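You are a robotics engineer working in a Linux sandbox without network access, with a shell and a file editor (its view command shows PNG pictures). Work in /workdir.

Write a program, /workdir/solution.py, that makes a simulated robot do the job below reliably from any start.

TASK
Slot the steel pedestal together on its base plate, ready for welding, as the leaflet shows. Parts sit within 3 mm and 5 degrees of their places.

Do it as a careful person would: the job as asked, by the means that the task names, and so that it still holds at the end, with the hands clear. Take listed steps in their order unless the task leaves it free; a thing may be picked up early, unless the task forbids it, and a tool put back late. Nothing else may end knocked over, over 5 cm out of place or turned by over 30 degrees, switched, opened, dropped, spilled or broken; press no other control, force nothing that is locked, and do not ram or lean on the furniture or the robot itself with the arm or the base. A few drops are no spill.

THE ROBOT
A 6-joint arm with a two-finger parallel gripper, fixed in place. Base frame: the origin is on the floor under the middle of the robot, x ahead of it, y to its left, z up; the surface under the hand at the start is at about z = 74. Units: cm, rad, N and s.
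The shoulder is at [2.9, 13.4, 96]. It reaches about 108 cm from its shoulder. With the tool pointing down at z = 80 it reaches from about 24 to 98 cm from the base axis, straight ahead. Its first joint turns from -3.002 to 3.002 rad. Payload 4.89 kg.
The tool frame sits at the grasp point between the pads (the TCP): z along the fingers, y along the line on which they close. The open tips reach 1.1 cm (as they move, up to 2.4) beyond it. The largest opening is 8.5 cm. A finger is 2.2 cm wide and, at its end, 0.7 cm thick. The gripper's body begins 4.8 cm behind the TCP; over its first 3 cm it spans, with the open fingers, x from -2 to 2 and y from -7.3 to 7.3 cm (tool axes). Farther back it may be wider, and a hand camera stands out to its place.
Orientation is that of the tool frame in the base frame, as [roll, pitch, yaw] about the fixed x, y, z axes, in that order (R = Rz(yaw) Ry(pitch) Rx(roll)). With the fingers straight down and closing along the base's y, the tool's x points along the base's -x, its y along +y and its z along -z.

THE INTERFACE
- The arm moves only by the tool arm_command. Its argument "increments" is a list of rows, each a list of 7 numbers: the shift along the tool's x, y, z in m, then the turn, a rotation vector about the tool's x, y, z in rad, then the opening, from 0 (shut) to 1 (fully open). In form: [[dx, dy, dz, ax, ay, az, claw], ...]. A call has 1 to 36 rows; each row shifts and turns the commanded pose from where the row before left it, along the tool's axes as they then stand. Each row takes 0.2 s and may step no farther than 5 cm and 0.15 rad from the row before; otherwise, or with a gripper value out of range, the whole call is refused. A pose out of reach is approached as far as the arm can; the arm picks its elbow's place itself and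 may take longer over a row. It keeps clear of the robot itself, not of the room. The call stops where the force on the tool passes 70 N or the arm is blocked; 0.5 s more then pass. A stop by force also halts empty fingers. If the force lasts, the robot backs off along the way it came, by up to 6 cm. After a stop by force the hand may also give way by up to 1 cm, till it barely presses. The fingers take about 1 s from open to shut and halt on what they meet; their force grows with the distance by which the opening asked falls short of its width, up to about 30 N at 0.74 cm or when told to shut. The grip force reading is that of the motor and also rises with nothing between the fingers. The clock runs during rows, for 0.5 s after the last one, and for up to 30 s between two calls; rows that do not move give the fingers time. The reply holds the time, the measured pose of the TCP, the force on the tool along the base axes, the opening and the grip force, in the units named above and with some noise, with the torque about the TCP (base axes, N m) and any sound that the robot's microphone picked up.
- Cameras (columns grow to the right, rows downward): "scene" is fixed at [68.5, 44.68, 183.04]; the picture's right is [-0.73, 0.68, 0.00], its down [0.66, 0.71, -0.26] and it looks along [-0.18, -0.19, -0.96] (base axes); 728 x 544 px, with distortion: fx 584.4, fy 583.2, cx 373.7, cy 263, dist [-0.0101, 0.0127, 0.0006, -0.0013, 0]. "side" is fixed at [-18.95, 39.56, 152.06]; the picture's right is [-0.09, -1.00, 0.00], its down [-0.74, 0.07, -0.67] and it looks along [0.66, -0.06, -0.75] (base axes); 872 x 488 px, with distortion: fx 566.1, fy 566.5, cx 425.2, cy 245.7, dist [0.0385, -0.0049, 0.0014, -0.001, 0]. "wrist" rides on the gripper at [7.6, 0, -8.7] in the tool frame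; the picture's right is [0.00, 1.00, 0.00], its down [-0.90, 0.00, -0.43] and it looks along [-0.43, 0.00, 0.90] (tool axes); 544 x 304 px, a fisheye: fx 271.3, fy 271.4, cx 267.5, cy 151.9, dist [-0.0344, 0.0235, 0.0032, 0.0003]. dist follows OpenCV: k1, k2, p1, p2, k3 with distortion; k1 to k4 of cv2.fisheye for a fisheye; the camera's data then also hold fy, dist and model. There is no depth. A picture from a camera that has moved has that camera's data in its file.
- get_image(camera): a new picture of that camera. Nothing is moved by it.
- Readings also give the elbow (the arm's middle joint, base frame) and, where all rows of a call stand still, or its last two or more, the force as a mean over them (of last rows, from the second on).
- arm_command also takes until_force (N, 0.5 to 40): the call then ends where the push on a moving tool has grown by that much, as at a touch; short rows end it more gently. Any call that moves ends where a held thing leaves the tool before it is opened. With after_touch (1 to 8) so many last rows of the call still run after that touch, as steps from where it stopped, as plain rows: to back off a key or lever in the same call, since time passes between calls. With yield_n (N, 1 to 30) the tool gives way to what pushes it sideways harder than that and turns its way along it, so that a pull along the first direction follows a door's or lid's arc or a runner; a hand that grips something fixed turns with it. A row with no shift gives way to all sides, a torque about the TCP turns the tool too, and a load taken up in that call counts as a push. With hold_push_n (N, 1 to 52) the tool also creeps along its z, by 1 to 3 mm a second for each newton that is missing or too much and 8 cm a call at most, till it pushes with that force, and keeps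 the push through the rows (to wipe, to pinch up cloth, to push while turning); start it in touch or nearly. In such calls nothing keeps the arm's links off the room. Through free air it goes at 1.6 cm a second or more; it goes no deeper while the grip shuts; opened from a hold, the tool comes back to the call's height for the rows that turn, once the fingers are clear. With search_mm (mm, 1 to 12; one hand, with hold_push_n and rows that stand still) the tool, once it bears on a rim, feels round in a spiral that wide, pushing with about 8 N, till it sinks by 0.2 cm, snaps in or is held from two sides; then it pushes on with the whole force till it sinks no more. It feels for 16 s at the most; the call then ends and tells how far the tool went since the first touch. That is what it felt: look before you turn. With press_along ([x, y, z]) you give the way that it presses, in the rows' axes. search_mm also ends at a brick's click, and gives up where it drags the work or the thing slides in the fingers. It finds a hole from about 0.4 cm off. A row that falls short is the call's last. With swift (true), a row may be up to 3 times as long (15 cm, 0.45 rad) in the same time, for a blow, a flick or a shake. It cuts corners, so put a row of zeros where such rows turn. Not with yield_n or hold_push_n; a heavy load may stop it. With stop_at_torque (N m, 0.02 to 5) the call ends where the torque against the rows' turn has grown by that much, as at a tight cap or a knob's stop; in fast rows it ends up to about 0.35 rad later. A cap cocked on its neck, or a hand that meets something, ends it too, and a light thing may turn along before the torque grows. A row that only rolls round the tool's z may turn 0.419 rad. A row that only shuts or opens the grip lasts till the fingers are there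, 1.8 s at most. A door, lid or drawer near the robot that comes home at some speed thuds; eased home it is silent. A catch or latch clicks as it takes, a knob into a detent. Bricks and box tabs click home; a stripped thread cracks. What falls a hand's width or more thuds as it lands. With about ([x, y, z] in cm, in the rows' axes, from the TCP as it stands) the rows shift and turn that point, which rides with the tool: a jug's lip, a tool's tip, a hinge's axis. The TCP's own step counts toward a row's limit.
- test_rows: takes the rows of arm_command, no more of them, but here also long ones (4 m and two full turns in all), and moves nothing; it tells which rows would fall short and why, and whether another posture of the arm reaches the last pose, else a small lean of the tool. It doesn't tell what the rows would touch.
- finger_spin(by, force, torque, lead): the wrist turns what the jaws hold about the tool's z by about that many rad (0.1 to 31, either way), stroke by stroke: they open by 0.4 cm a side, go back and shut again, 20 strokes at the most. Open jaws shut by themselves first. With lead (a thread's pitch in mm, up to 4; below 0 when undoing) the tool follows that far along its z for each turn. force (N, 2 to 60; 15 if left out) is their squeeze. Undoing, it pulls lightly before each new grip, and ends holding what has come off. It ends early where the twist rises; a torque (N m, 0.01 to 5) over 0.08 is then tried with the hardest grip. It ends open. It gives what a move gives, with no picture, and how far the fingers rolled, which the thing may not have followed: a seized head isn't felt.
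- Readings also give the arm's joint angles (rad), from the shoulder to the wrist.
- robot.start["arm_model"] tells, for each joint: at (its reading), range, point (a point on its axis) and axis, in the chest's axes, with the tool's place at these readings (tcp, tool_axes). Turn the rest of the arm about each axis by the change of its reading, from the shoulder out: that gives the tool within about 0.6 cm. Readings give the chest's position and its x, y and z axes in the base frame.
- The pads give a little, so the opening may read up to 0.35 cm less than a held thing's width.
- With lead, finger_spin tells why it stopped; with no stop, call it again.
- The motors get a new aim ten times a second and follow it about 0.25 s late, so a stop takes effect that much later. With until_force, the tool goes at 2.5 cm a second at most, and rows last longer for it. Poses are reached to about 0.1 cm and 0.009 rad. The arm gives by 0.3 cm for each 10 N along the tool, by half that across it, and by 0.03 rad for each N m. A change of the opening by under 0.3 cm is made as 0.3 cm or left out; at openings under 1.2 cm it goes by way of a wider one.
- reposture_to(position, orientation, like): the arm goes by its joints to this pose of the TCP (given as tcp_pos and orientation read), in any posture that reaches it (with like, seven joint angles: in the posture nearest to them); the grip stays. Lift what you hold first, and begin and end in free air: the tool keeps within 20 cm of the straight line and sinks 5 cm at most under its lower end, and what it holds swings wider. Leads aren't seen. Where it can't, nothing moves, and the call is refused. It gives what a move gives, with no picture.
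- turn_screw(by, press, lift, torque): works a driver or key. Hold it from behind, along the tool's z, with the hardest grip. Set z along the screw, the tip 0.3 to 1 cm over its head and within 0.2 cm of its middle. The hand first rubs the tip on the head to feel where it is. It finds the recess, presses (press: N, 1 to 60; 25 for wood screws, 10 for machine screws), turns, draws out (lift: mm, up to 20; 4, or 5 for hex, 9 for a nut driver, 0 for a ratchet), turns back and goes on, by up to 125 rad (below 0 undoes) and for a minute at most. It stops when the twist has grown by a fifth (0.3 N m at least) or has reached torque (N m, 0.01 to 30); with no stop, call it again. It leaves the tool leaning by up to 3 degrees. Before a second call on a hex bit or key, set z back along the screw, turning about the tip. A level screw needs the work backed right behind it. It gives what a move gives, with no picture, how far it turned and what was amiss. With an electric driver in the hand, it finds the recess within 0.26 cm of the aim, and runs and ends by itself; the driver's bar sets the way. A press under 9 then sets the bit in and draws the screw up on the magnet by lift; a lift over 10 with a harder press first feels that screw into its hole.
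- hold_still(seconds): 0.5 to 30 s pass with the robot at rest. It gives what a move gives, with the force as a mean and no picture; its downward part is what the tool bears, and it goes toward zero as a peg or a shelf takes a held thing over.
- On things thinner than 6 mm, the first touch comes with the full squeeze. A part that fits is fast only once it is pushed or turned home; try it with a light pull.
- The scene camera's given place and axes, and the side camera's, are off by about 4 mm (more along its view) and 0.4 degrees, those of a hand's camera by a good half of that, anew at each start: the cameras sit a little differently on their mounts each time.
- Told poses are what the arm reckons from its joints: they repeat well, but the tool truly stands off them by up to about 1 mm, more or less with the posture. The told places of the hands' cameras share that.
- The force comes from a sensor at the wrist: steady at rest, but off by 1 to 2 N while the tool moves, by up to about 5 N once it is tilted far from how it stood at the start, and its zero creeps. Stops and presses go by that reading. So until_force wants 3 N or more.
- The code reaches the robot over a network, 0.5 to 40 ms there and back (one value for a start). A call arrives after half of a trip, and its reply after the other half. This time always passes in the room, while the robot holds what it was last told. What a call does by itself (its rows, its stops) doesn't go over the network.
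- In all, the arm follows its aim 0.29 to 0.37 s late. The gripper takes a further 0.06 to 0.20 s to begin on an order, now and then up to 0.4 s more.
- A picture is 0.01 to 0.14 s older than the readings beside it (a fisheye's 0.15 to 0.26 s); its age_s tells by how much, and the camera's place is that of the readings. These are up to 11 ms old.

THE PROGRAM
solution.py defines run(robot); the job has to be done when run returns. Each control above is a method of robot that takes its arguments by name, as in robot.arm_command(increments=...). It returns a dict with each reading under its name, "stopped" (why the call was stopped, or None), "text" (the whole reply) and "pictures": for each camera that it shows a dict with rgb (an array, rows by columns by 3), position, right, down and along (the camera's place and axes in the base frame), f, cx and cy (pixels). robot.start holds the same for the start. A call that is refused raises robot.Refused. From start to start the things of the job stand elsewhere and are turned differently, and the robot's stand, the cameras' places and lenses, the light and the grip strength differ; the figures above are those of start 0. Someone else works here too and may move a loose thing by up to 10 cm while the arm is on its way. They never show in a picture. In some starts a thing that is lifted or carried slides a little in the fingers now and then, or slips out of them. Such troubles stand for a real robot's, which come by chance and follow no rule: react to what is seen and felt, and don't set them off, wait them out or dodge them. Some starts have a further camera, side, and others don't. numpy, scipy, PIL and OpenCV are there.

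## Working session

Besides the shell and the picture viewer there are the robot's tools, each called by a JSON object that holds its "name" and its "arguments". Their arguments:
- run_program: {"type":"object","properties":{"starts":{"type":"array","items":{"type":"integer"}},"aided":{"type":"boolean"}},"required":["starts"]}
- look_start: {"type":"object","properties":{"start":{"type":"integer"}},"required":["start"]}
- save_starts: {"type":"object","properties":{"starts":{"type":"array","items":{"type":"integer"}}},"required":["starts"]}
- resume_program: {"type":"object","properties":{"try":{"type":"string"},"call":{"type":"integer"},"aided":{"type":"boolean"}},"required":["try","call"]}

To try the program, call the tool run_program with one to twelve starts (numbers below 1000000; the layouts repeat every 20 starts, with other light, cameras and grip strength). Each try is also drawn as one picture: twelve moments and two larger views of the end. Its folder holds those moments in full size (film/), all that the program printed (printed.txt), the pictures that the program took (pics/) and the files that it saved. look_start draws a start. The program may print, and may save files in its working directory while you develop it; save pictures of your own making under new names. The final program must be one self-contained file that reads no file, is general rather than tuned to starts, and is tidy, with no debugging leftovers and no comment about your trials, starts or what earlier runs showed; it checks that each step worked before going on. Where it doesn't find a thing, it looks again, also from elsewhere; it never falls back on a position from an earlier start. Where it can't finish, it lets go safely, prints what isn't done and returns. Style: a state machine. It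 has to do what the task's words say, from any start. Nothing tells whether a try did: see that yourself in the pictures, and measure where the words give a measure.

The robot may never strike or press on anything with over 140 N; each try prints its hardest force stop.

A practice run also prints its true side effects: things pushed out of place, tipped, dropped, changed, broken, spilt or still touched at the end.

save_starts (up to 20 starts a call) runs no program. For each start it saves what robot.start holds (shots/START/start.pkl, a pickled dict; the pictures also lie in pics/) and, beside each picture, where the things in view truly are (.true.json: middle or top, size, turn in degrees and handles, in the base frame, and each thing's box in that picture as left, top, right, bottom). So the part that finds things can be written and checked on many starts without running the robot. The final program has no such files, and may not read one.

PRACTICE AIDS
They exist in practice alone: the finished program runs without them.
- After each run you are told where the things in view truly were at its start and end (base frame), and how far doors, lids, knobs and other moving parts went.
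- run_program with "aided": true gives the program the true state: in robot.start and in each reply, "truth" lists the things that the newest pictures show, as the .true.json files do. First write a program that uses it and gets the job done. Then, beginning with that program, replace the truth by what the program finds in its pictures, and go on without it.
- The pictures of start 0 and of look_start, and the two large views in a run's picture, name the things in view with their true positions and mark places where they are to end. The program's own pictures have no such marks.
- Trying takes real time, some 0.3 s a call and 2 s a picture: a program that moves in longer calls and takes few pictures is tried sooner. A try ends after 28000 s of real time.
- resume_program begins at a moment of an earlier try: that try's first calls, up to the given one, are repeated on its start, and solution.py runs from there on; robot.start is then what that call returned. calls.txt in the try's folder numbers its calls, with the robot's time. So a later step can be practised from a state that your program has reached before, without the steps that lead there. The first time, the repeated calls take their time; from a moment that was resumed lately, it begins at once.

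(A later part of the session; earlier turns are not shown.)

```bash
cd /workdir; cat > truth.py <<'E'
import json, glob, numpy as np
def things(i):
    out=[]
    for f in sorted(glob.glob(f'shots/{i}/pics/*.true.json')):
        for t in json.load(open(f))['things']:
            if not any(o['name']==t['name'] and o['centre']==t['centre'] for o in out): out.append(t)
    return out
if __name__=='__main__':
  for i in range(20):
    T=things(i)
    tp=[t for t in T if t['name']=='slotted top plate'][0]
    webs=[t for t in T if t['name']=='long web']
    a=np.radians(tp['yaw']); R=np.array([[np.cos(a),np.sin(a)],[-np.sin(a),np.cos(a)]])
    print('---',i,len(T),tp['centre'],tp['yaw'])
    s=''
    for t in sorted(T,key=lambda t:t['name']):
        p=R@(np.array(t['centre'][:2])-tp['centre'][:2])
        s+=f"{t['name'][:2]}{t['name'].split()[-1][:2]}({p[0]:.1f},{p[1]:.1f},{t['centre'][2]},{t['yaw']-tp['yaw']:.0f}) "
    print(s)
E
python3 truth.py
```

```text
--- 0 16 [59.0, 7.4, 76.6] -45.0
cobo(9.6,7.5,75.7,101) cobo(16.3,14.5,75.2,-98) cobo(2.7,34.9,75.2,89) cobo(-4.3,-7.7,75.2,6) crri(-5.0,18.0,76.9,0) crri(-5.0,13.1,76.9,0) crri(-4.9,8.1,76.9,0) enpl(-62.5,6.1,77.4,0) enpl(-52.5,6.1,77.4,0) lilu(-61.5,-0.4,76.8,0) lilu(-53.5,-0.4,76.8,0) lowe(-57.5,18.0,77.7,0) lowe(-57.5,13.1,77.7,0) slpl(0.0,0.0,76.6,0) wibu(-27.4,0.6,75.2,6) wibu(19.6,19.2,75.2,-43) 
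--- 1 16 [59.0, 14.5, 76.6] -45.0
cobo(-13.3,18.7,75.2,-84) cobo(3.3,-7.5,75.2,109) cobo(-14.8,30.5,75.2,-76) cobo(18.6,5.9,75.2,62) crri(-5.0,18.0,76.9,0) crri(-4.9,13.0,76.9,0) crri(-4.9,8.1,76.9,0) enpl(-62.4,6.0,77.4,0) enpl(-52.5,6.1,77.4,0) lilu(-61.4,-0.5,76.8,0) lilu(-53.5,-0.5,76.8,0) lowe(-57.5,18.0,77.7,0) lowe(-57.5,13.1,77.7,0) slpl(0.0,0.0,76.6,0) wibu(7.3,31.5,75.2,-4) wibu(10.8,25.2,75.2,108) 
--- 2 16 [59.0, 7.4, 76.6] -45.0
cobo(-26.9,-0.8,75.2,21) cobo(15.0,20.8,75.2,110) cobo(0.1,-7.6,75.2,-114) cobo(-9.8,24.6,75.2,-60) crri(-5.0,18.0,76.9,0) crri(-5.0,13.1,76.9,0) crri(-4.9,8.1,76.9,0) enpl(-62.5,6.1,77.4,0) enpl(-52.5,6.1,77.4,0) lilu(-61.5,-0.4,76.8,0) lilu(-53.5,-0.4,76.8,0) lowe(-57.5,18.0,77.7,0) lowe(-57.5,13.1,77.7,0) slpl(0.0,0.0,76.6,0) wibu(-34.4,24.5,75.2,219) wibu(0.0,32.8,75.2,-72) 
--- 3 16 [59.0, 14.5, 76.6] -45.0
cobo(6.4,28.6,75.2,85) cobo(10.8,29.2,75.2,120) cobo(-6.3,33.4,75.2,99) cobo(15.4,-0.8,75.2,155) crri(-5.0,18.0,76.9,0) crri(-4.9,13.0,76.9,0) crri(-4.9,8.1,76.9,0) enpl(-62.4,6.0,77.4,0) enpl(-52.5,6.1,77.4,0) lilu(-61.4,-0.5,76.8,0) lilu(-53.5,-0.5,76.8,0) lowe(-57.5,18.0,77.7,0) lowe(-57.5,13.1,77.7,0) slpl(0.0,0.0,76.6,0) wibu(-17.4,-0.4,75.2,100) wibu(19.7,26.7,75.2,170) 
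--- 4 16 [59.0, 21.6, 76.6] -45.0
cobo(18.4,-2.5,75.2,96) cobo(8.1,33.1,75.2,-100) cobo(-12.7,-5.8,75.2,44) cobo(-22.0,0.4,75.2,137) crri(-4.9,18.0,76.9,0) crri(-4.9,13.0,76.9,0) crri(-4.9,8.1,76.9,0) enpl(-62.4,6.0,77.4,0) enpl(-52.4,6.0,77.4,0) lilu(-61.4,-0.5,76.8,0) lilu(-53.4,-0.5,76.8,0) lowe(-57.5,18.0,77.7,0) lowe(-57.4,13.0,77.7,0) slpl(0.0,0.0,76.6,0) wibu(5.1,-9.2,75.2,63) wibu(-18.4,-5.9,75.2,10) 
--- 5 16 [66.1, 7.4, 76.6] -45.0
cobo(13.4,24.5,75.2,-99) cobo(1.6,-6.2,75.2,71) cobo(6.4,25.5,75.2,26) cobo(14.8,3.3,75.2,-96) crri(-5.0,18.0,76.9,0) crri(-5.0,13.1,76.9,0) crri(-5.0,8.0,76.9,0) enpl(-62.5,6.1,77.4,0) enpl(-52.5,6.0,77.4,0) lilu(-61.5,-0.4,76.8,0) lilu(-53.5,-0.5,76.8,0) lowe(-57.5,18.0,77.7,0) lowe(-57.6,13.0,77.7,0) slpl(0.0,0.0,76.6,0) wibu(-3.8,24.2,75.2,5) wibu(-9.2,-7.8,75.2,-45) 
--- 6 16 [59.0, 7.4, 76.6] -45.0
cobo(-3.3,29.1,75.2,-68) cobo(6.8,25.2,75.2,85) cobo(-15.0,9.9,75.2,12) cobo(23.8,8.8,75.2,78) crri(-5.0,18.0,76.9,0) crri(-5.0,13.1,76.9,0) crri(-4.9,8.1,76.9,0) enpl(-62.5,6.1,77.4,0) enpl(-52.5,6.1,77.4,0) lilu(-61.5,-0.4,76.8,0) lilu(-53.5,-0.4,76.8,0) lowe(-57.5,18.0,77.7,0) lowe(-57.5,13.1,77.7,0) slpl(0.0,0.0,76.6,0) wibu(18.9,11.5,75.2,102) wibu(-8.1,24.3,75.2,-99) 
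--- 7 16 [62.6, 3.9, 76.6] -45.0
cobo(2.8,28.5,75.2,-102) cobo(21.2,15.7,75.2,191) cobo(-17.0,-5.9,75.2,38) cobo(-23.3,-0.1,75.2,-10) crri(-5.0,18.0,76.9,0) crri(-5.0,12.9,76.9,0) crri(-5.0,8.0,76.9,0) enpl(-62.5,5.9,77.4,0) enpl(-52.5,6.0,77.4,0) lilu(-61.5,-0.6,76.8,0) lilu(-53.5,-0.5,76.8,0) lowe(-57.6,18.0,77.7,0) lowe(-57.5,12.9,77.7,0) slpl(0.0,0.0,76.6,0) wibu(14.6,16.5,75.2,181) wibu(-32.4,-3.4,75.2,-10) 
--- 8 16 [55.5, 18.0, 76.6] -45.0
cobo(-14.8,26.2,75.2,143) cobo(-11.9,-6.4,75.2,137) cobo(15.1,1.2,75.2,-73) cobo(6.6,25.0,75.2,-86) crri(-5.0,18.0,76.9,0) crri(-5.0,13.1,76.9,0) crri(-5.0,8.0,76.9,0) enpl(-62.5,6.1,77.4,0) enpl(-52.5,6.0,77.4,0) lilu(-61.5,-0.4,76.8,0) lilu(-53.5,-0.5,76.8,0) lowe(-57.5,18.0,77.7,0) lowe(-57.6,13.0,77.7,0) slpl(0.0,0.0,76.6,0) wibu(21.6,19.9,75.2,136) wibu(-4.1,22.8,75.2,21) 
--- 9 16 [69.7, 18.0, 76.6] -45.0
cobo(17.5,8.3,75.2,-1) cobo(-15.0,8.9,75.2,120) cobo(-32.9,-0.6,75.2,-117) cobo(1.8,-7.6,75.2,22) crri(-5.1,18.0,76.9,0) crri(-5.1,13.0,76.9,0) crri(-5.0,8.0,76.9,0) enpl(-62.6,6.0,77.4,0) enpl(-52.5,6.0,77.4,0) lilu(-61.6,-0.5,76.8,0) lilu(-53.5,-0.5,76.8,0) lowe(-57.6,18.0,77.7,0) lowe(-57.6,13.0,77.7,0) slpl(0.0,0.0,76.6,0) wibu(-8.7,24.4,75.2,-117) wibu(-3.0,33.6,75.2,-16) 
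--- 10 16 [48.4, 18.0, 76.6] -45.0
cobo(1.0,34.9,75.2,71) cobo(7.9,23.2,75.2,215) cobo(15.6,1.3,75.2,40) cobo(2.3,-7.0,75.2,137) crri(-5.0,18.0,76.9,0) crri(-5.0,13.1,76.9,0) crri(-4.9,8.1,76.9,0) enpl(-62.5,6.1,77.4,0) enpl(-52.5,6.0,77.4,0) lilu(-61.5,-0.4,76.8,0) lilu(-53.5,-0.5,76.8,0) lowe(-57.5,18.0,77.7,0) lowe(-57.5,13.1,77.7,0) slpl(0.0,0.0,76.6,0) wibu(-9.1,21.8,75.2,157) wibu(-0.9,22.1,75.2,15) 
--- 11 16 [62.6, 11.0, 76.6] -45.0
cobo(17.2,12.9,75.2,-8) cobo(16.4,24.2,75.2,177) cobo(-25.2,-0.4,75.2,-79) cobo(-13.8,15.3,75.2,155) crri(-4.9,18.0,76.9,0) crri(-5.0,12.9,76.9,0) crri(-5.0,8.0,76.9,0) enpl(-62.5,5.9,77.4,0) enpl(-52.5,5.9,77.4,0) lilu(-61.5,-0.6,76.8,0) lilu(-53.5,-0.6,76.8,0) lowe(-57.6,18.0,77.7,0) lowe(-57.5,12.9,77.7,0) slpl(0.0,0.0,76.6,0) wibu(-16.1,-0.2,75.2,-111) wibu(2.8,-8.1,75.2,-70) 
--- 12 16 [55.5, 11.0, 76.6] -45.0
cobo(-1.9,25.8,75.2,52) cobo(5.2,27.2,75.2,94) cobo(-20.9,22.4,75.2,201) cobo(5.7,-7.6,75.2,75) crri(-4.9,18.0,76.9,0) crri(-4.9,13.0,76.9,0) crri(-5.0,8.0,76.9,0) enpl(-62.4,6.0,77.4,0) enpl(-52.5,5.9,77.4,0) lilu(-61.4,-0.5,76.8,0) lilu(-53.5,-0.6,76.8,0) lowe(-57.4,18.0,77.7,0) lowe(-57.5,12.9,77.7,0) slpl(0.0,0.0,76.6,0) wibu(-5.7,-7.4,75.2,134) wibu(-23.0,-0.8,75.2,-3) 
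--- 13 16 [59.0, 7.4, 76.6] -45.0
cobo(-21.8,21.2,75.2,219) cobo(-1.6,35.1,75.2,38) cobo(-7.4,24.3,75.2,91) cobo(14.4,28.1,75.2,34) crri(-5.0,18.0,76.9,0) crri(-5.0,13.1,76.9,0) crri(-4.9,8.1,76.9,0) enpl(-62.5,6.1,77.4,0) enpl(-52.5,6.1,77.4,0) lilu(-61.5,-0.4,76.8,0) lilu(-53.5,-0.4,76.8,0) lowe(-57.5,18.0,77.7,0) lowe(-57.5,13.1,77.7,0) slpl(0.0,0.0,76.6,0) wibu(15.2,9.5,75.2,-70) wibu(12.6,-6.1,75.2,95) 
--- 14 16 [59.0, 21.6, 76.6] -45.0
cobo(14.0,3.7,75.2,46) cobo(-18.6,25.2,75.2,153) cobo(4.4,31.4,75.2,-14) cobo(20.2,21.8,75.2,133) crri(-4.9,18.0,76.9,0) crri(-4.9,13.0,76.9,0) crri(-4.9,8.1,76.9,0) enpl(-62.4,6.0,77.4,0) enpl(-52.4,6.0,77.4,0) lilu(-61.4,-0.5,76.8,0) lilu(-53.5,-0.6,76.8,0) lowe(-57.5,18.0,77.7,0) lowe(-57.4,13.0,77.7,0) slpl(0.0,0.0,76.6,0) wibu(16.4,-2.0,75.2,-60) wibu(-13.6,12.3,75.2,28) 
--- 15 16 [48.4, 18.0, 76.6] -45.0
cobo(8.3,-7.5,75.2,-68) cobo(17.5,12.1,75.2,46) cobo(-18.3,0.1,75.2,-19) cobo(9.2,27.6,75.2,-99) crri(-5.0,18.0,76.9,0) crri(-5.0,13.1,76.9,0) crri(-4.9,8.1,76.9,0) enpl(-62.5,6.1,77.4,0) enpl(-52.5,6.0,77.4,0) lilu(-61.5,-0.4,76.8,0) lilu(-53.5,-0.5,76.8,0) lowe(-57.5,18.0,77.7,0) lowe(-57.5,13.1,77.7,0) slpl(0.0,0.0,76.6,0) wibu(-21.7,28.9,75.2,26) wibu(13.5,30.5,75.2,63) 
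--- 16 16 [52.0, 21.6, 76.6] -45.0
cobo(18.7,11.3,75.2,181) cobo(6.7,24.7,75.2,-20) cobo(-16.5,21.7,75.2,197) cobo(14.4,12.0,75.2,69) crri(-4.9,18.0,76.9,0) crri(-5.0,12.9,76.9,0) crri(-5.0,8.0,76.9,0) enpl(-62.5,5.9,77.4,0) enpl(-52.5,5.9,77.4,0) lilu(-61.5,-0.6,76.8,0) lilu(-53.5,-0.6,76.8,0) lowe(-57.6,18.0,77.7,0) lowe(-57.5,12.9,77.7,0) slpl(0.0,0.0,76.6,0) wibu(2.8,-7.5,75.2,-15) wibu(5.2,34.2,75.2,160) 
--- 17 16 [48.4, 11.0, 76.6] -45.0
cobo(-23.6,-1.7,75.2,58) cobo(16.1,11.0,75.2,33) cobo(0.0,25.2,75.2,107) cobo(-16.2,-1.9,75.2,81) crri(-4.9,18.0,76.9,0) crri(-4.9,13.0,76.9,0) crri(-4.9,8.1,76.9,0) enpl(-62.4,6.0,77.4,0) enpl(-52.5,5.9,77.4,0) lilu(-61.4,-0.5,76.8,0) lilu(-53.5,-0.6,76.8,0) lowe(-57.5,18.0,77.7,0) lowe(-57.4,13.0,77.7,0) slpl(0.0,0.0,76.6,0) wibu(18.2,2.1,75.2,26) wibu(15.8,23.4,75.2,-7) 
--- 18 16 [69.7, 18.0, 76.6] -45.0
cobo(8.3,28.7,75.2,-97) cobo(1.6,-8.0,75.2,62) cobo(19.1,-2.1,75.2,130) cobo(-14.3,2.0,75.2,-8) crri(-5.1,18.0,76.9,0) crri(-5.1,13.0,76.9,0) crri(-5.0,8.0,76.9,0) enpl(-62.6,6.0,77.4,0) enpl(-52.5,6.0,77.4,0) lilu(-61.6,-0.5,76.8,0) lilu(-53.5,-0.5,76.8,0) lowe(-57.6,18.0,77.7,0) lowe(-57.6,13.0,77.7,0) slpl(0.0,0.0,76.6,0) wibu(17.8,11.2,75.2,-129) wibu(-13.9,-7.7,75.2,181) 
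--- 19 16 [55.5, 11.0, 76.6] -45.0
cobo(-0.1,-8.1,75.2,145) cobo(18.4,18.1,75.2,-88) cobo(-17.9,21.7,75.2,211) cobo(20.6,13.5,75.2,201) crri(-4.9,18.0,76.9,0) crri(-4.9,13.0,76.9,0) crri(-5.0,8.0,76.9,0) enpl(-62.5,5.9,77.4,0) enpl(-52.5,5.9,77.4,0) lilu(-61.4,-0.5,76.8,0) lilu(-53.5,-0.6,76.8,0) lowe(-57.5,18.0,77.7,0) lowe(-57.5,12.9,77.7,0) slpl(0.0,0.0,76.6,0) wibu(-26.9,21.1,75.2,86) wibu(-1.7,32.4,75.2,-124) 
```

View /workdir/runs/002_start7/pics/000_side.png

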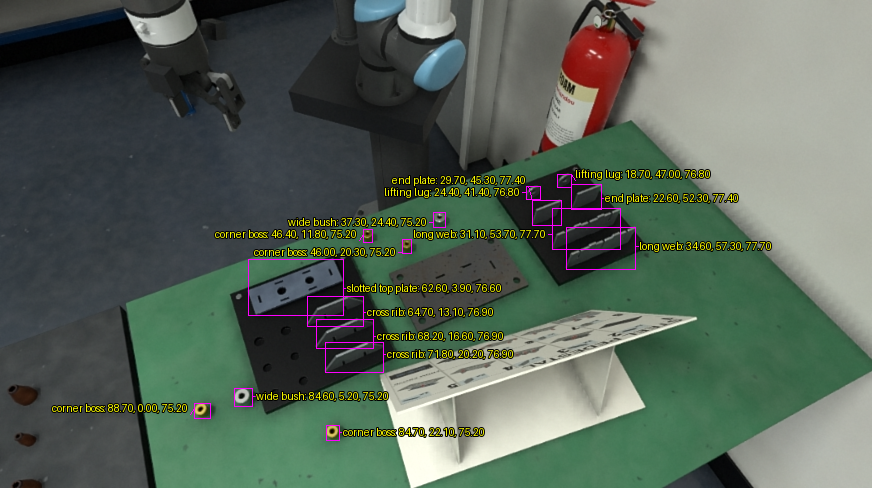

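```bash
cd /workdir; cat > cam.py <<'E'
import numpy as np, cv2, json
def load(path):
    c=json.load(open(path.replace('.png','.json')))
    c={k:(np.array(v,float) if isinstance(v,list) else v) for k,v in c.items()}
    c['rgb']=cv2.imread(path)[:,:,::-1].copy()
    return c
def axes(c): return np.array([c['right'],c['down'],c['along']],float)
def project(c,P):
    P=np.asarray(P,float); q=(P-c['position'])@axes(c).T
    x,y=q[...,0]/q[...,2],q[...,1]/q[...,2]; d=c['dist']
    if c['model']=='fisheye':
        r=np.hypot(q[...,0],q[...,1])+1e-12; t=np.arctan2(r,q[...,2]); t2=t*t
        s=t*(1+t2*(d[0]+t2*(d[1]+t2*(d[2]+t2*d[3]))))/r; x,y=q[...,0]*s,q[...,1]*s
    else:
        r2=x*x+y*y; k=1+r2*(d[0]+r2*(d[1]+r2*d[4]))
        x,y=x*k+2*d[2]*x*y+d[3]*(r2+2*x*x), y*k+d[2]*(r2+2*y*y)+2*d[3]*x*y
    return np.stack([c['f']*x+c['cx'],c['fy']*y+c['cy']],-1)
def rays(c,uv):
    uv=np.asarray(uv,float).reshape(-1,1,2); K=np.array([[c['f'],0,c['cx']],[0,c['fy'],c['cy']],[0,0,1]])
    n=cv2.fisheye.undistortPoints(uv,K,c['dist']) if c['model']=='fisheye' else cv2.undistortPoints(uv,K,c['dist'])
    n=np.c_[n.reshape(-1,2),np.ones(len(uv))]@axes(c)
    return n/np.linalg.norm(n,axis=1,keepdims=True)
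def onz(c,uv,z):
    r=rays(c,uv); return c['position']+r*((z-c['position'][2])/r[:,2])[:,None]
def tri(cs,uvs):
    A=np.zeros((3,3));b=np.zeros(3)
    for c,uv in zip(cs,uvs):
        r=rays(c,uv)[0];M=np.eye(3)-np.outer(r,r);A+=M;b+=M@c['position']
    return np.linalg.solve(A,b)
E
python3 -c "
from cam import *
a=load('shots/7/pics/000_scene.png');b=load('shots/7/pics/000_side.png')
print(onz(a,[[210,263],[462,216]],74))
print(tri([a,b],[[158,87],[696,319]]),tri([a,b],[[455,37],[381,377]]))
P=onz(a,[[275,301],[415,256],[452,331],[305,382]],75)
U=np.array([[.7071,-.7071],[.7071,.7071]])
print((P[:,:2]-[62.6,3.9])@U.T)
"

```

```text
[[47.94093432 58.51938873 74.        ]
 [73.31626951 24.89749147 74.        ]]
[ 59.36979542  66.99018419 101.064438  ] [ 82.01284869  32.16065643 104.51814746]
[[-40.97696835  17.9128304 ]
 [-17.54924919  17.76363811]
 [-16.8085696    3.92968004]
 [-40.47465154   3.92650985]]
```

```bash
cd /workdir; cat > xbase.py <<'E'
import numpy as np, pickle
from scipy.spatial.transform import Rotation as Rot
CAM=np.array([7.6,0,-8.7])
def rpy(o): return Rot.from_euler('xyz',o).as_matrix()
def down(yaw, lean=0.0):
    """fingers down; camera looks toward heading yaw; lean>0 tips the fingers toward heading"""
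    h=np.array([np.cos(yaw),np.sin(yaw),0]); z=np.array([0,0,-1.0])*np.cos(lean)+h*np.sin(lean)
    y=np.array([-h[1],h[0],0]); return np.stack([np.cross(y,z),y,z],1)
class Arm:
    def __init__(s,robot):
        s.r=robot; s.last=robot.start; s.claw=min(1,robot.start['width']/8.5); s.sync()
    def sync(s):
        s.p=np.array(s.last['tcp_pos'],float); s.R=rpy(s.last['orientation'])
    def rows(s,way,claw,step=4.0,turn=0.13):
        p,R=s.p,s.R; out=[]
        for q,Q in way:
            q=np.array(q,float); rv=Rot.from_matrix(R.T@Q).as_rotvec()
            n=int(max(1,np.ceil(np.linalg.norm(q-p)/step),np.ceil(np.linalg.norm(rv)/turn)))
            d=(q-p)/n; dR=Rot.from_rotvec(rv/n).as_matrix()
            for i in range(n):
                out.append([*(R.T@d/100),*(rv/n),claw]); R=R@dR
            p=q
        return [[float(x) for x in r] for r in out],p,R
    def go(s,p,R=None,claw=None,step=4.0,still=0,**kw):
        if R is None: R=s.R
        if claw is not None: s.claw=claw
        rows,p,R=s.rows([(p,R)],s.claw,step)
        rows+=[[0]*6+[s.claw]]*still
        for i in range(0,len(rows),36):
            s.last=s.r.arm_command(increments=rows[i:i+36],**kw)
        s.p,s.R=p,R
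        L=s.last
        print('go',np.round(p,2),'->',L['tcp_pos'],'rot',np.round(Rot.from_matrix(rpy(L['orientation'])@R.T).as_rotvec(),4),'F',L['contact_force'],'M',L['moment'],'w',L['width'],L['grip_force'],L['stopped'],list(L['pictures']))
        if L['stopped']: print(L['text']); s.sync()
        return L
    def look(s,at,yaw,dist,lean=0.0):
        R=down(yaw,lean); al=R@np.array([-.43,0,.9025])
        p=np.array(at,float)-al*dist-R@CAM
        s.go(p,R,still=2); return s.r.get_image(camera='wrist')
E
cat xbase.py > solution.py; cat >> solution.py <<'E'
def run(robot):
    A=Arm(robot)
    O=np.array([62.6,3.9]); U=np.array([[.70711,-.70711],[.70711,.70711]])
    W=lambda u,v,z: np.r_[O+np.array([u,v])@U,z]
    A.go(W(-20,5,107),down(np.pi/4))
    print(A.last['text'])
    bl=np.array([47.9,58.5,74]); br=np.array([73.3,24.9,74]); tl=np.array([58.5,66.5,102]); 
    yaw=np.arctan2(25.4,33.6)
    for fv in (0.66,0.25):
        for fu in (0.1,0.3,0.5,0.7,0.9):
            at=bl+(br-bl)*fu+(tl-bl)*fv
            r=A.look(at,yaw,19,lean=0.55 if fv>0.5 else 0.4)
    print(r['text'])
    A.go(W(-20,5,107),down(np.pi/4))
    for at,yaw,d in [(W(-29,11,75),np.pi/4,24),(W(-57.5,13,77),np.pi/4,22),(W(-57.5,3,77),np.pi/4,20),(W(-5,11,77),np.pi/4,20),(W(0,0,77),np.pi/4,20)]:
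        A.look(at,yaw,d)
    for at,yaw,d in [(W(-5,8,77),np.pi/4,18),(W(-23.3,0,75),np.pi/4,18),(W(-32.4,-3.4,75),np.pi/4,18),(W(-57.5,0,77),np.pi/4,18)]:
        A.look(at,yaw,d,lean=0.6)
E
```

```text
(no output)
```

{"name": "run_program", "arguments": {"starts": [7]}}

```text
start 7: the program ran to its end; ended at 41 s after 40 calls; force stops 0; side effects: none; picture: runs/003_start7/film.png
truly, at the start (base frame, cm): long web middle [34.6, 57.3, 77.7], turned -45.0 degrees; long web middle [31.1, 53.7, 77.7], turned -45.0 degrees; cross rib middle [71.8, 20.2, 76.9], turned -45.0 degrees; cross rib middle [68.2, 16.6, 76.9], turned -45.0 degrees; cross rib middle [64.7, 13.1, 76.9], turned -45.0 degrees; end plate middle [22.6, 52.3, 77.4], turned -45.0 degrees; end plate middle [29.7, 45.3, 77.4], turned -45.0 degrees; slotted top plate middle [62.6, 3.9, 76.6], turned -45.0 degrees; wide bush middle [84.6, 5.2, 75.2], turned 136.0 degrees; wide bush middle [37.3, 24.4, 75.2], turned -55.0 degrees; lifting lug middle [18.7, 47.0, 76.8], turned -45.0 degrees; lifting lug middle [24.4, 41.4, 76.8], turned -45.0 degrees; corner boss middle [84.7, 22.1, 75.2], turned -147.0 degrees; corner boss middle [88.7, 0.0, 75.2], turned 146.0 degrees; corner boss middle [46.4, 11.8, 75.2], turned -7.0 degrees; corner boss middle [46.0, 20.3, 75.2], turned -55.0 degrees
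truly, at the end (base frame, cm): long web middle [34.6, 57.3, 77.7], turned -45.0 degrees; long web middle [31.1, 53.7, 77.7], turned -45.0 degrees; cross rib middle [71.8, 20.2, 76.9], turned -45.0 degrees; cross rib middle [68.2, 16.6, 76.9], turned -45.0 degrees; cross rib middle [64.7, 13.1, 76.9], turned -45.0 degrees; end plate middle [22.6, 52.3, 77.4], turned -45.0 degrees; end plate middle [29.7, 45.3, 77.4], turned -45.0 degrees; slotted top plate middle [62.6, 3.9, 76.6], turned -45.0 degrees; wide bush middle [84.6, 5.2, 75.2], turned 136.0 degrees; wide bush middle [37.3, 24.4, 75.2], turned -55.0 degrees; lifting lug middle [18.7, 47.0, 76.8], turned -45.0 degrees; lifting lug middle [24.4, 41.4, 76.8], turned -45.0 degrees; corner boss middle [84.7, 22.1, 75.2], turned -147.0 degrees; corner boss middle [88.7, 0.0, 75.2], turned 146.0 degrees; corner boss middle [46.4, 11.8, 75.2], turned -7.0 degrees; corner boss middle [46.0, 20.3, 75.2], turned -55.0 degrees
9 44.02 99.38] -> [63.66, 44.0, 99.41] rot [-0.0011 -0.0008  0.0015] F [-1.3, 0.5, 1.4] M [-0.13, -0.06, -0.08] w 8.51 0.2 None []
go [68.77 37.3  99.38] -> [68.75, 37.25, 99.46] rot [-0.0011 -0.0008  0.0015] F [-0.8, 1.0, 0.5] M [-0.16, -0.06, -0.11] w 8.51 0.0 None []
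go [73.85 30.58 99.38] -> [73.85, 30.59, 99.41] rot [-0.0023  0.0008  0.0015] F [-1.4, 0.5, 1.3] M [-0.15, -0.08, -0.09] w 8.51 0.1 None []
go [50.05 54.84 88.56] -> [50.03, 54.79, 88.57] rot [ 0.0016 -0.0013  0.0025] F [-0.2, 0.1, 1.0] M [-0.04, 0.02, -0.02] w 8.51 0.0 None []
go [55.13 48.12 88.56] -> [55.08, 48.07, 88.6] rot [0.0018 0.0001 0.0009] F [-1.1, 0.4, 0.7] M [-0.08, -0.12, -0.05] w 8.51 0.1 None []
go [60.21 41.4  88.56] -> [60.23, 41.34, 88.57] rot [0.0018 0.0001 0.0009] F [-1.0, 0.5, 0.2] M [-0.07, -0.12, -0.06] w 8.51 0.0 None []
go [65.29 34.68 88.56] -> [65.33, 34.66, 88.56] rot [0.0018 0.0001 0.0009] F [-0.9, 0.7, 0.2] M [-0.12, -0.11, -0.07] w 8.51 0.1 None []
go [70.37 27.96 88.56] -> [70.39, 27.89, 88.54] rot [0.0018 0.0001 0.0009] F [-0.7, 0.3, 0.7] M [-0.07, -0.06, -0.04] w 8.51 0.1 None []
taken
go [ 51.99  21.58 107.  ] -> [51.98, 21.45, 106.98] rot [ 0.0059 -0.0068  0.0012] F [0.1, -0.3, 0.1] M [0.05, 0.03, -0.01] w 8.51 0.1 None []
go [47.95 30.26 87.96] -> [48.0, 30.23, 87.98] rot [ 0.0032 -0.001   0.0002] F [-0.2, 0.0, 0.0] M [0.01, -0.03, -0.01] w 8.51 0.1 None []
go [29.82 52.44 88.16] -> [29.85, 52.32, 88.14] rot [ 0.0032 -0.001   0.0022] F [0.0, -0.2, 0.0] M [0.03, -0.01, -0.02] w 8.51 0.1 None []
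go [23.36 45.97 86.35] -> [23.39, 45.87, 86.32] rot [ 0.0032 -0.001   0.0002] F [-0.4, 0.1, -0.1] M [0.0, -0.06, -0.02] w 8.51 0.1 None []
go [66.14 14.51 86.35] -> [66.23, 14.43, 86.38] rot [ 0.0032 -0.001   0.0002] F [-0.6, 0.0, 0.0] M [-0.01, -0.07, -0.02] w 8.51 0.1 None []
go [61.89  3.19 86.35] -> [61.97, 3.16, 86.35] rot [ 0.0047 -0.0024  0.0002] F [-0.1, 0.4, 0.1] M [-0.05, 0.0, -0.02] w 8.51 0.1 None []
go [61.63 10.   83.15] -> [61.68, 9.93, 83.19] rot [ 0.0019 -0.0038 -0.0027] F [-1.0, -0.3, 1.2] M [-0.04, -0.07, -0.02] w 8.51 0.0 None []
go [43.03 17.28 81.15] -> [43.06, 17.14, 81.17] rot [ 0.0019 -0.0038 -0.0027] F [-1.4, 0.2, 1.4] M [-0.12, -0.08, -0.09] w 8.51 0.1 None []
go [34.19 21.31 81.15] -> [42.61, 17.38, 81.15] rot [ 0.0019 -0.0038 -0.0027] F [-0.6, -0.3, 0.9] M [-0.02, -0.03, -0.02] w 8.51 0.0 None []
go [18.85 41.46 83.15] -> [42.54, 17.53, 81.18] rot [ 0.0019 -0.0038 -0.0027] F [-0.8, -0.3, 1.3] M [-0.04, -0.01, -0.04] w 8.51 0.1 None []
```

```bash
cd /workdir; ls runs/003_start7 runs/003_start7/pics; head -30 runs/003_start7/printed.txt; tail -20 runs/003_start7/calls.txt | cut -c1-300
cat > mont.py <<'E'
import sys,cv2,numpy as np
def mont(files,out,cols=2,scale=1.0,gamma=1.0):
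    ims=[]
    for f in files:
        im=cv2.imread(f); 
        if gamma!=1: im=(255*(im/255.)**gamma).astype('u1')
        im=cv2.resize(im,None,fx=scale,fy=scale,interpolation=cv2.INTER_CUBIC); cv2.putText(im,f.split('/')[-1][:-4],(3,14),0,.5,(0,255,255),1); ims.append(im)
    H=max(i.shape[0] for i in ims);W=max(i.shape[1] for i in ims)
    ims=[np.pad(i,((0,H-i.shape[0]),(0,W-i.shape[1]),(0,0))) for i in ims]
    while len(ims)%cols: ims.append(ims[0]*0)
    cv2.imwrite(out,np.vstack([np.hstack(ims[i:i+cols]) for i in range(0,len(ims),cols)]))
if __name__=='__main__':
    mont(sys.argv[5:],sys.argv[1],int(sys.argv[2]),float(sys.argv[3]),float(sys.argv[4]))
E
ls runs/003_start7/pics/*wrist.png | head -11 | tail -10 > /tmp/l; python3 mont.py v/a.png 2 1.4 1 $(head -5 /tmp/l);  python3 mont.py v/b.png 2 1.4 1 $(tail -5 /tmp/l)
```

```text
runs/003_start7:
calls.txt
film
film.png
pics
printed.txt
solution.py

runs/003_start7/pics:
000_scene.json
000_scene.png
000_side.json
000_side.png
000_wrist.json
000_wrist.png
004_wrist.json
004_wrist.png
006_wrist.json
006_wrist.png
008_wrist.json
008_wrist.png
010_wrist.json
010_wrist.png
013_wrist.json
013_wrist.png
015_wrist.json
015_wrist.png
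017_wrist.json
017_wrist.png
020_wrist.json
020_wrist.png
022_wrist.json
022_wrist.png
024_wrist.json
024_wrist.png
028_wrist.json
028_wrist.png
030_wrist.json
030_wrist.png
033_wrist.json
033_wrist.png
035_wrist.json
035_wrist.png
038_wrist.json
038_wrist.png
040_wrist.json
040_wrist.png
042_wrist.json
042_wrist.png
045_wrist.json
045_wrist.png
047_wrist.json
047_wrist.png
go [ 51.99  21.58 107.  ] -> [51.95, 21.56, 106.96] rot [-0.004  -0.0011  0.0012] F [0.1, -0.3, 0.3] M [0.06, -0.01, -0.01] w 8.51 0.1 None []
clock: 2.3
tcp_pos: [51.95, 21.56, 106.96]
orientation: [-3.138, -0.002, -2.355]
contact_force: [0.1, -0.3, 0.3]
moment: [0.06, -0.01, -0.01]
width: 8.51
grip_force: 0.1
joint angles: [0.173, 0.01, 0.0, 1.749, 1.759, 1.574, -0.614]
elbow: [6.3, 0.8, 138.5]
joints allow a turn about the tool's z of: [3.665, -2.443]
chest position: [0.0, 0.01, 96.0]
chest axes: [[1.0, 0.0001, -0.0001], [-0.0001, 1.0, 0.0], [0.0001, 0.0, 1.0]]
go [53.53 57.46 99.38] -> [53.45, 57.48, 99.38] rot [-0.0023  0.0008  0.0015] F [-1.0, 0.2, 1.3] M [-0.1, -0.05, -0.06] w 8.51 0.1 None []
go [58.61 50.74 99.38] -> [58.58, 50.74, 99.4] rot [-0.0011 -0.0008  0.0015] F [-0.8, 0.9, 1.1] M [-0.18, -0.04, -0.1] w 8.51 0.1 None []
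go [63.69 44.02 99.38] -> [63.66, 44.0, 99.41] rot [-0.0011 -0.0008  0.0015] F [-1.3, 0.5, 1.4] M [-0.13, -0.06, -0.08] w 8.51 0.2 None []
go [68.77 37.3  99.38] -> [68.75, 37.25, 99.46] rot [-0.0011 -0.0008  0.0015] F [-0.8, 1.0, 0.5] M [-0.16, -0.06, -0.11] w 8.51 0.0 None []
go [73.85 30.58 99.38] -> [73.85, 30.59, 99.41] rot [-0.0023  0.0008  0.0015] F [-1.4, 0.5, 1.3] M [-0.15, -0.08, -0.09] w 8.51 0.1 None []
go [50.05 54.84 88.56] -> [50.03, 54.79, 88.57] rot [ 0.0016 -0.0013  0.0025] F [-0.2, 0.1, 1.0] M [-0.04, 0.02, -0.02] w 8.51 0.0 None []
go [55.13 48.12 88.56] -> [55.08, 48.07, 88.6] rot [0.0018 0.0001 0.0009] F [-1.1, 0.4, 0.7] M [-0.08, -0.12, -0.05] w 8.51 0.1 None []
go [60.21 41.4  88.56] -> [60.23, 41.34, 88.57] rot [0.0018 0.0001 0.0009] F [-1.0, 0.5, 0.2] M [-0.07, -0.12, -0.06] w 8.51 0.0 None []
go [65.29 34.68 88.56] -> [65.33, 34.66, 88.56] rot [0.0018 0.0001 0.0009] F [-0.9, 0.7, 0.2] M [-0.12, -0.11, -0.07] w 8.51 0.1 None []
go [70.37 27.96 88.56] -> [70.39, 27.89, 88.54] rot [0.0018 0.0001 0.0009] F [-0.7, 0.3, 0.7] M [-0.07, -0.06, -0.04] w 8.51 0.1 None []
taken
go [ 51.99  21.58 107.  ] -> [51.98, 21.45, 106.98] rot [ 0.0059 -0.0068  0.0012] F [0.1, -0.3, 0.1] M [0.05, 0.03, -0.01] w 8.51 0.1 None []
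go [47.95 30.26 87.96] -> [48.0, 30.23, 87.98] rot [ 0.0032 -0.001   0.0002] F [-0.2, 0.0, 0.0] M [0.01, -0.03, -0.01] w 8.51 0.1 None []
go [29.82 52.44 88.16] -> [29.85, 52.32, 88.14] rot [ 0.0032 -0.001   0.0022] F [0.0, -0.2, 0.0] M [0.03, -0.01, -0.02] w 8.51 0.1 None []
go [23.36 45.97 86.35] -> [23.39, 45.87, 86.32] rot [ 0.0032 -0.001   0.0002] F [-0.4, 0.1, -0.1] M [0.0, -0.06, -0.02] w 8.51 0.1 None []
go [66.14 14.51 86.35] -> [66.23, 14.43, 86.38] rot [ 0.0032 -0.001   0.0002] F [-0.6, 0.0, 0.0] M [-0.01, -0.07, -0.02] w 8.51 0.1 None []
go [61.89  3.19 86.35] -> [61.97, 3.16, 86.35] rot [ 0.0047 -0.0024  0.0002] F [-0.1, 0.4, 0.1] M [-0.05, 0.0, -0.02] w 8.51 0.1 None []
21 21.1 s get_image
22 23.1 s arm_command
23 25.3 s arm_command
24 25.3 s get_image
25 27.9 s arm_command
26 27.9 s get_image
27 29.6 s arm_command
28 29.6 s get_image
29 33.4 s arm_command
30 33.4 s get_image
31 35.2 s arm_command
32 35.2 s get_image
33 37.2 s arm_command
34 37.2 s get_image
35 39.5 s arm_command
36 39.5 s get_image
37 40.3 s arm_command
38 40.3 s get_image
39 41.1 s arm_command
40 41.1 s get_image
```

View /workdir/v/a.png

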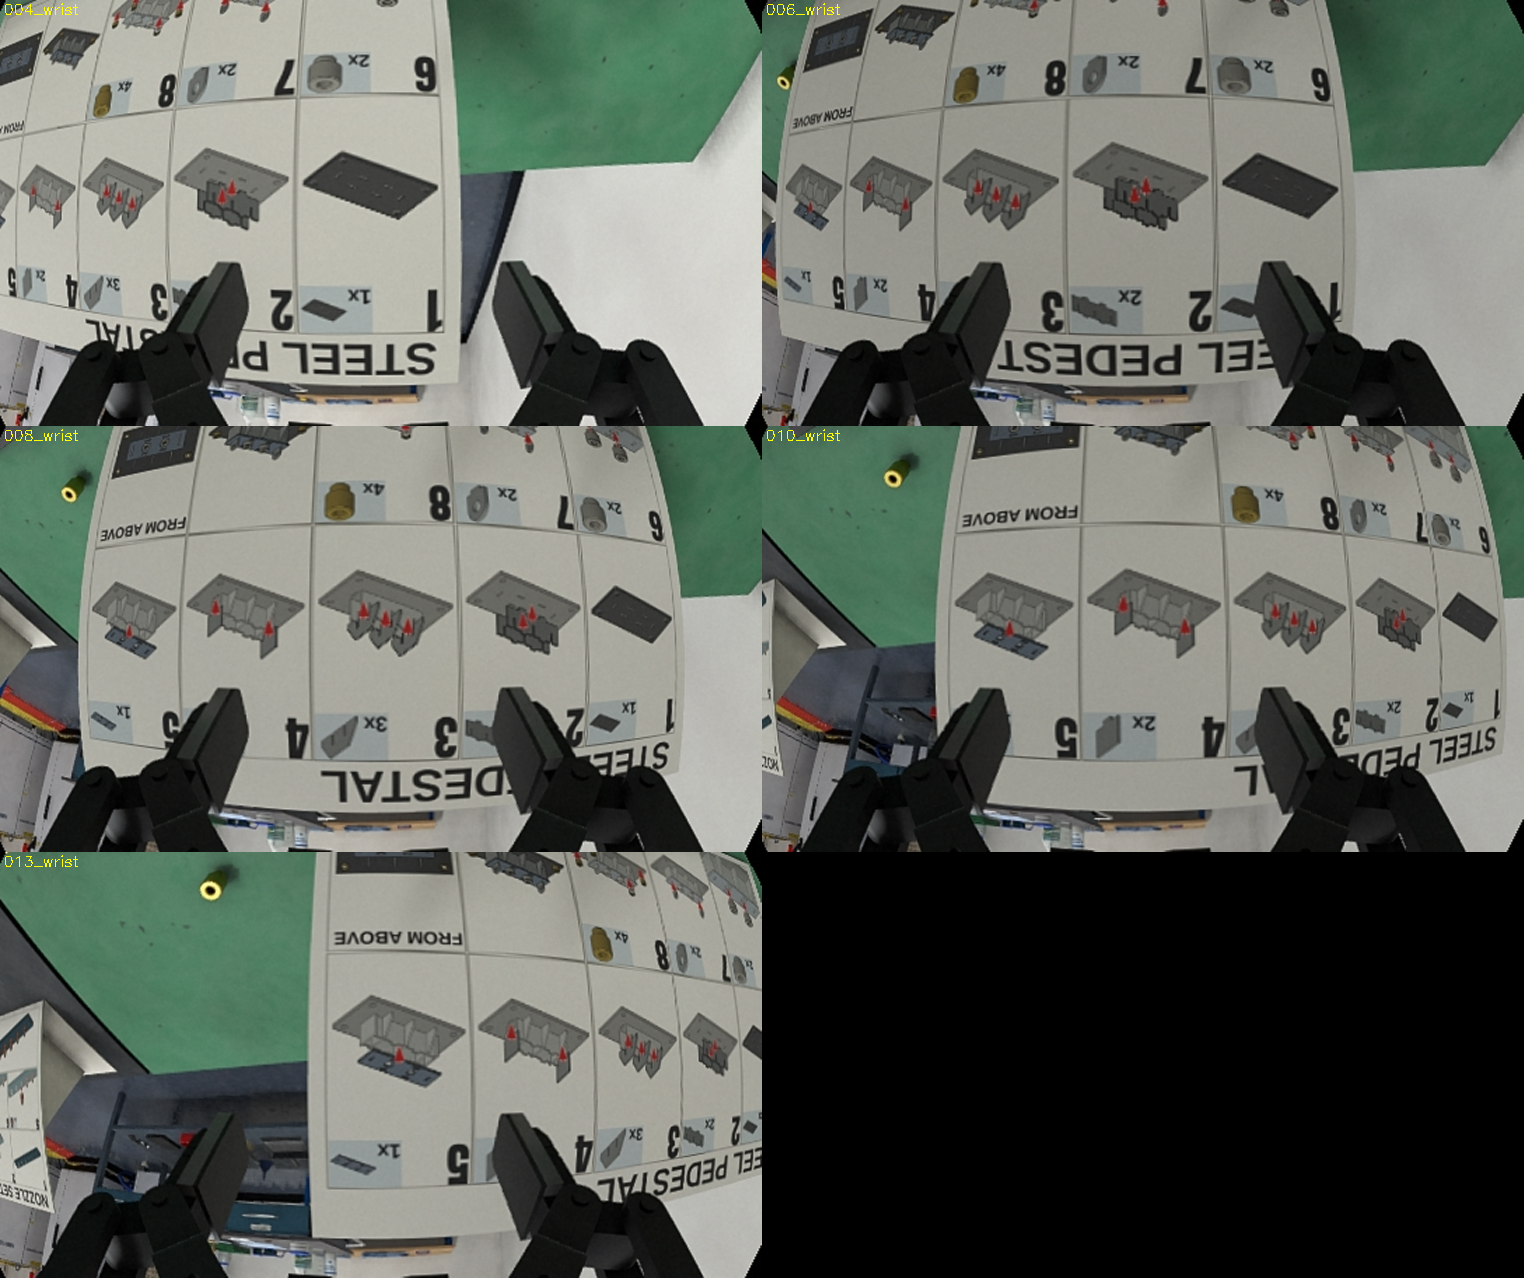

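View /workdir/v/b.png

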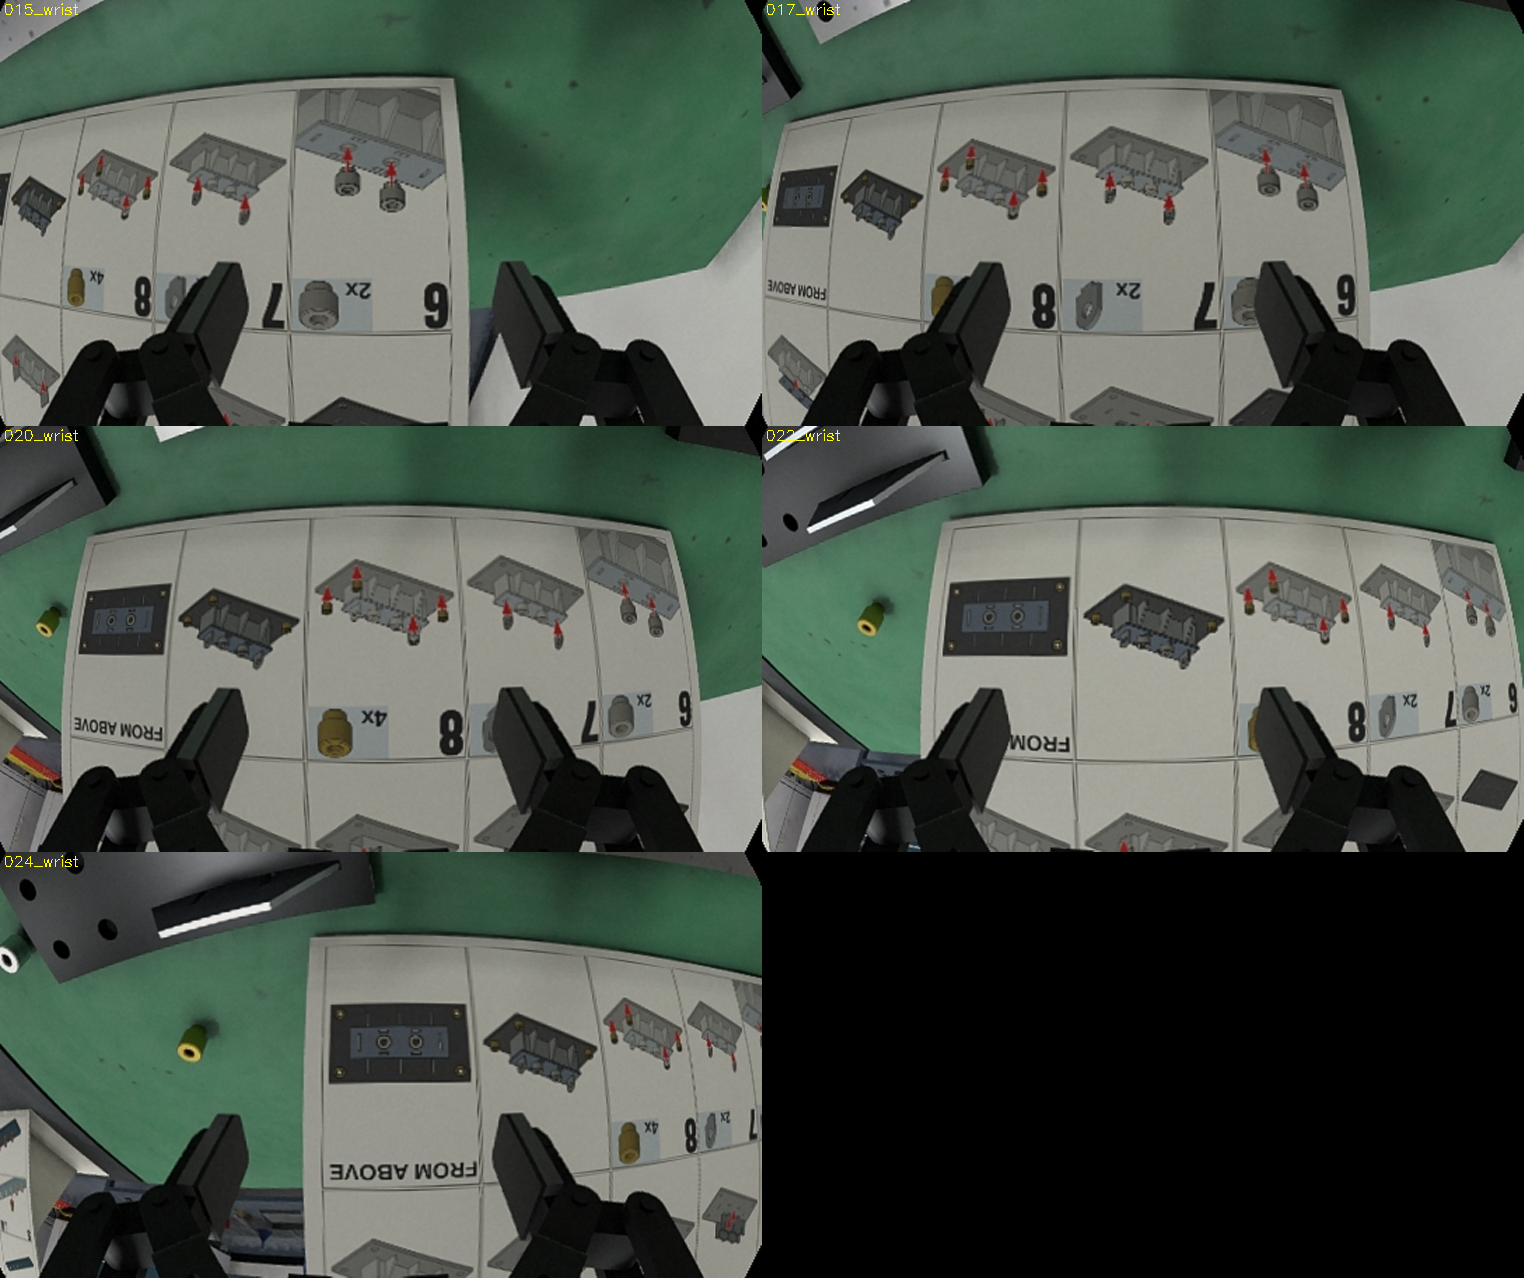

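```bash
cd /workdir; python3 -c "
import cv2,numpy as np
P='runs/003_start7/pics/%03d_wrist.png'
L=[(6,272,150),(8,273,160),(10,280,160),(13,283,150),(15,262,150),(17,270,150),(20,273,160),(22,280,150),(24,283,140)]
ims=[]
for n,x,y in L:
    im=cv2.imread(P%n)[y-90:y+100,x-62:x+62][::-1,::-1]
    ims.append(cv2.resize(im,None,fx=3,fy=3,interpolation=cv2.INTER_LANCZOS4))
ims.append(ims[0]*0)
cv2.imwrite('v/a.png',np.vstack([np.hstack(ims[:5]),np.hstack(ims[5:])]))
"; python3 mont.py v/b.png 2 1.6 0.7 runs/003_start7/pics/0{28,30,33,35,38,40}_wrist.png
```

```text
(no output)
```

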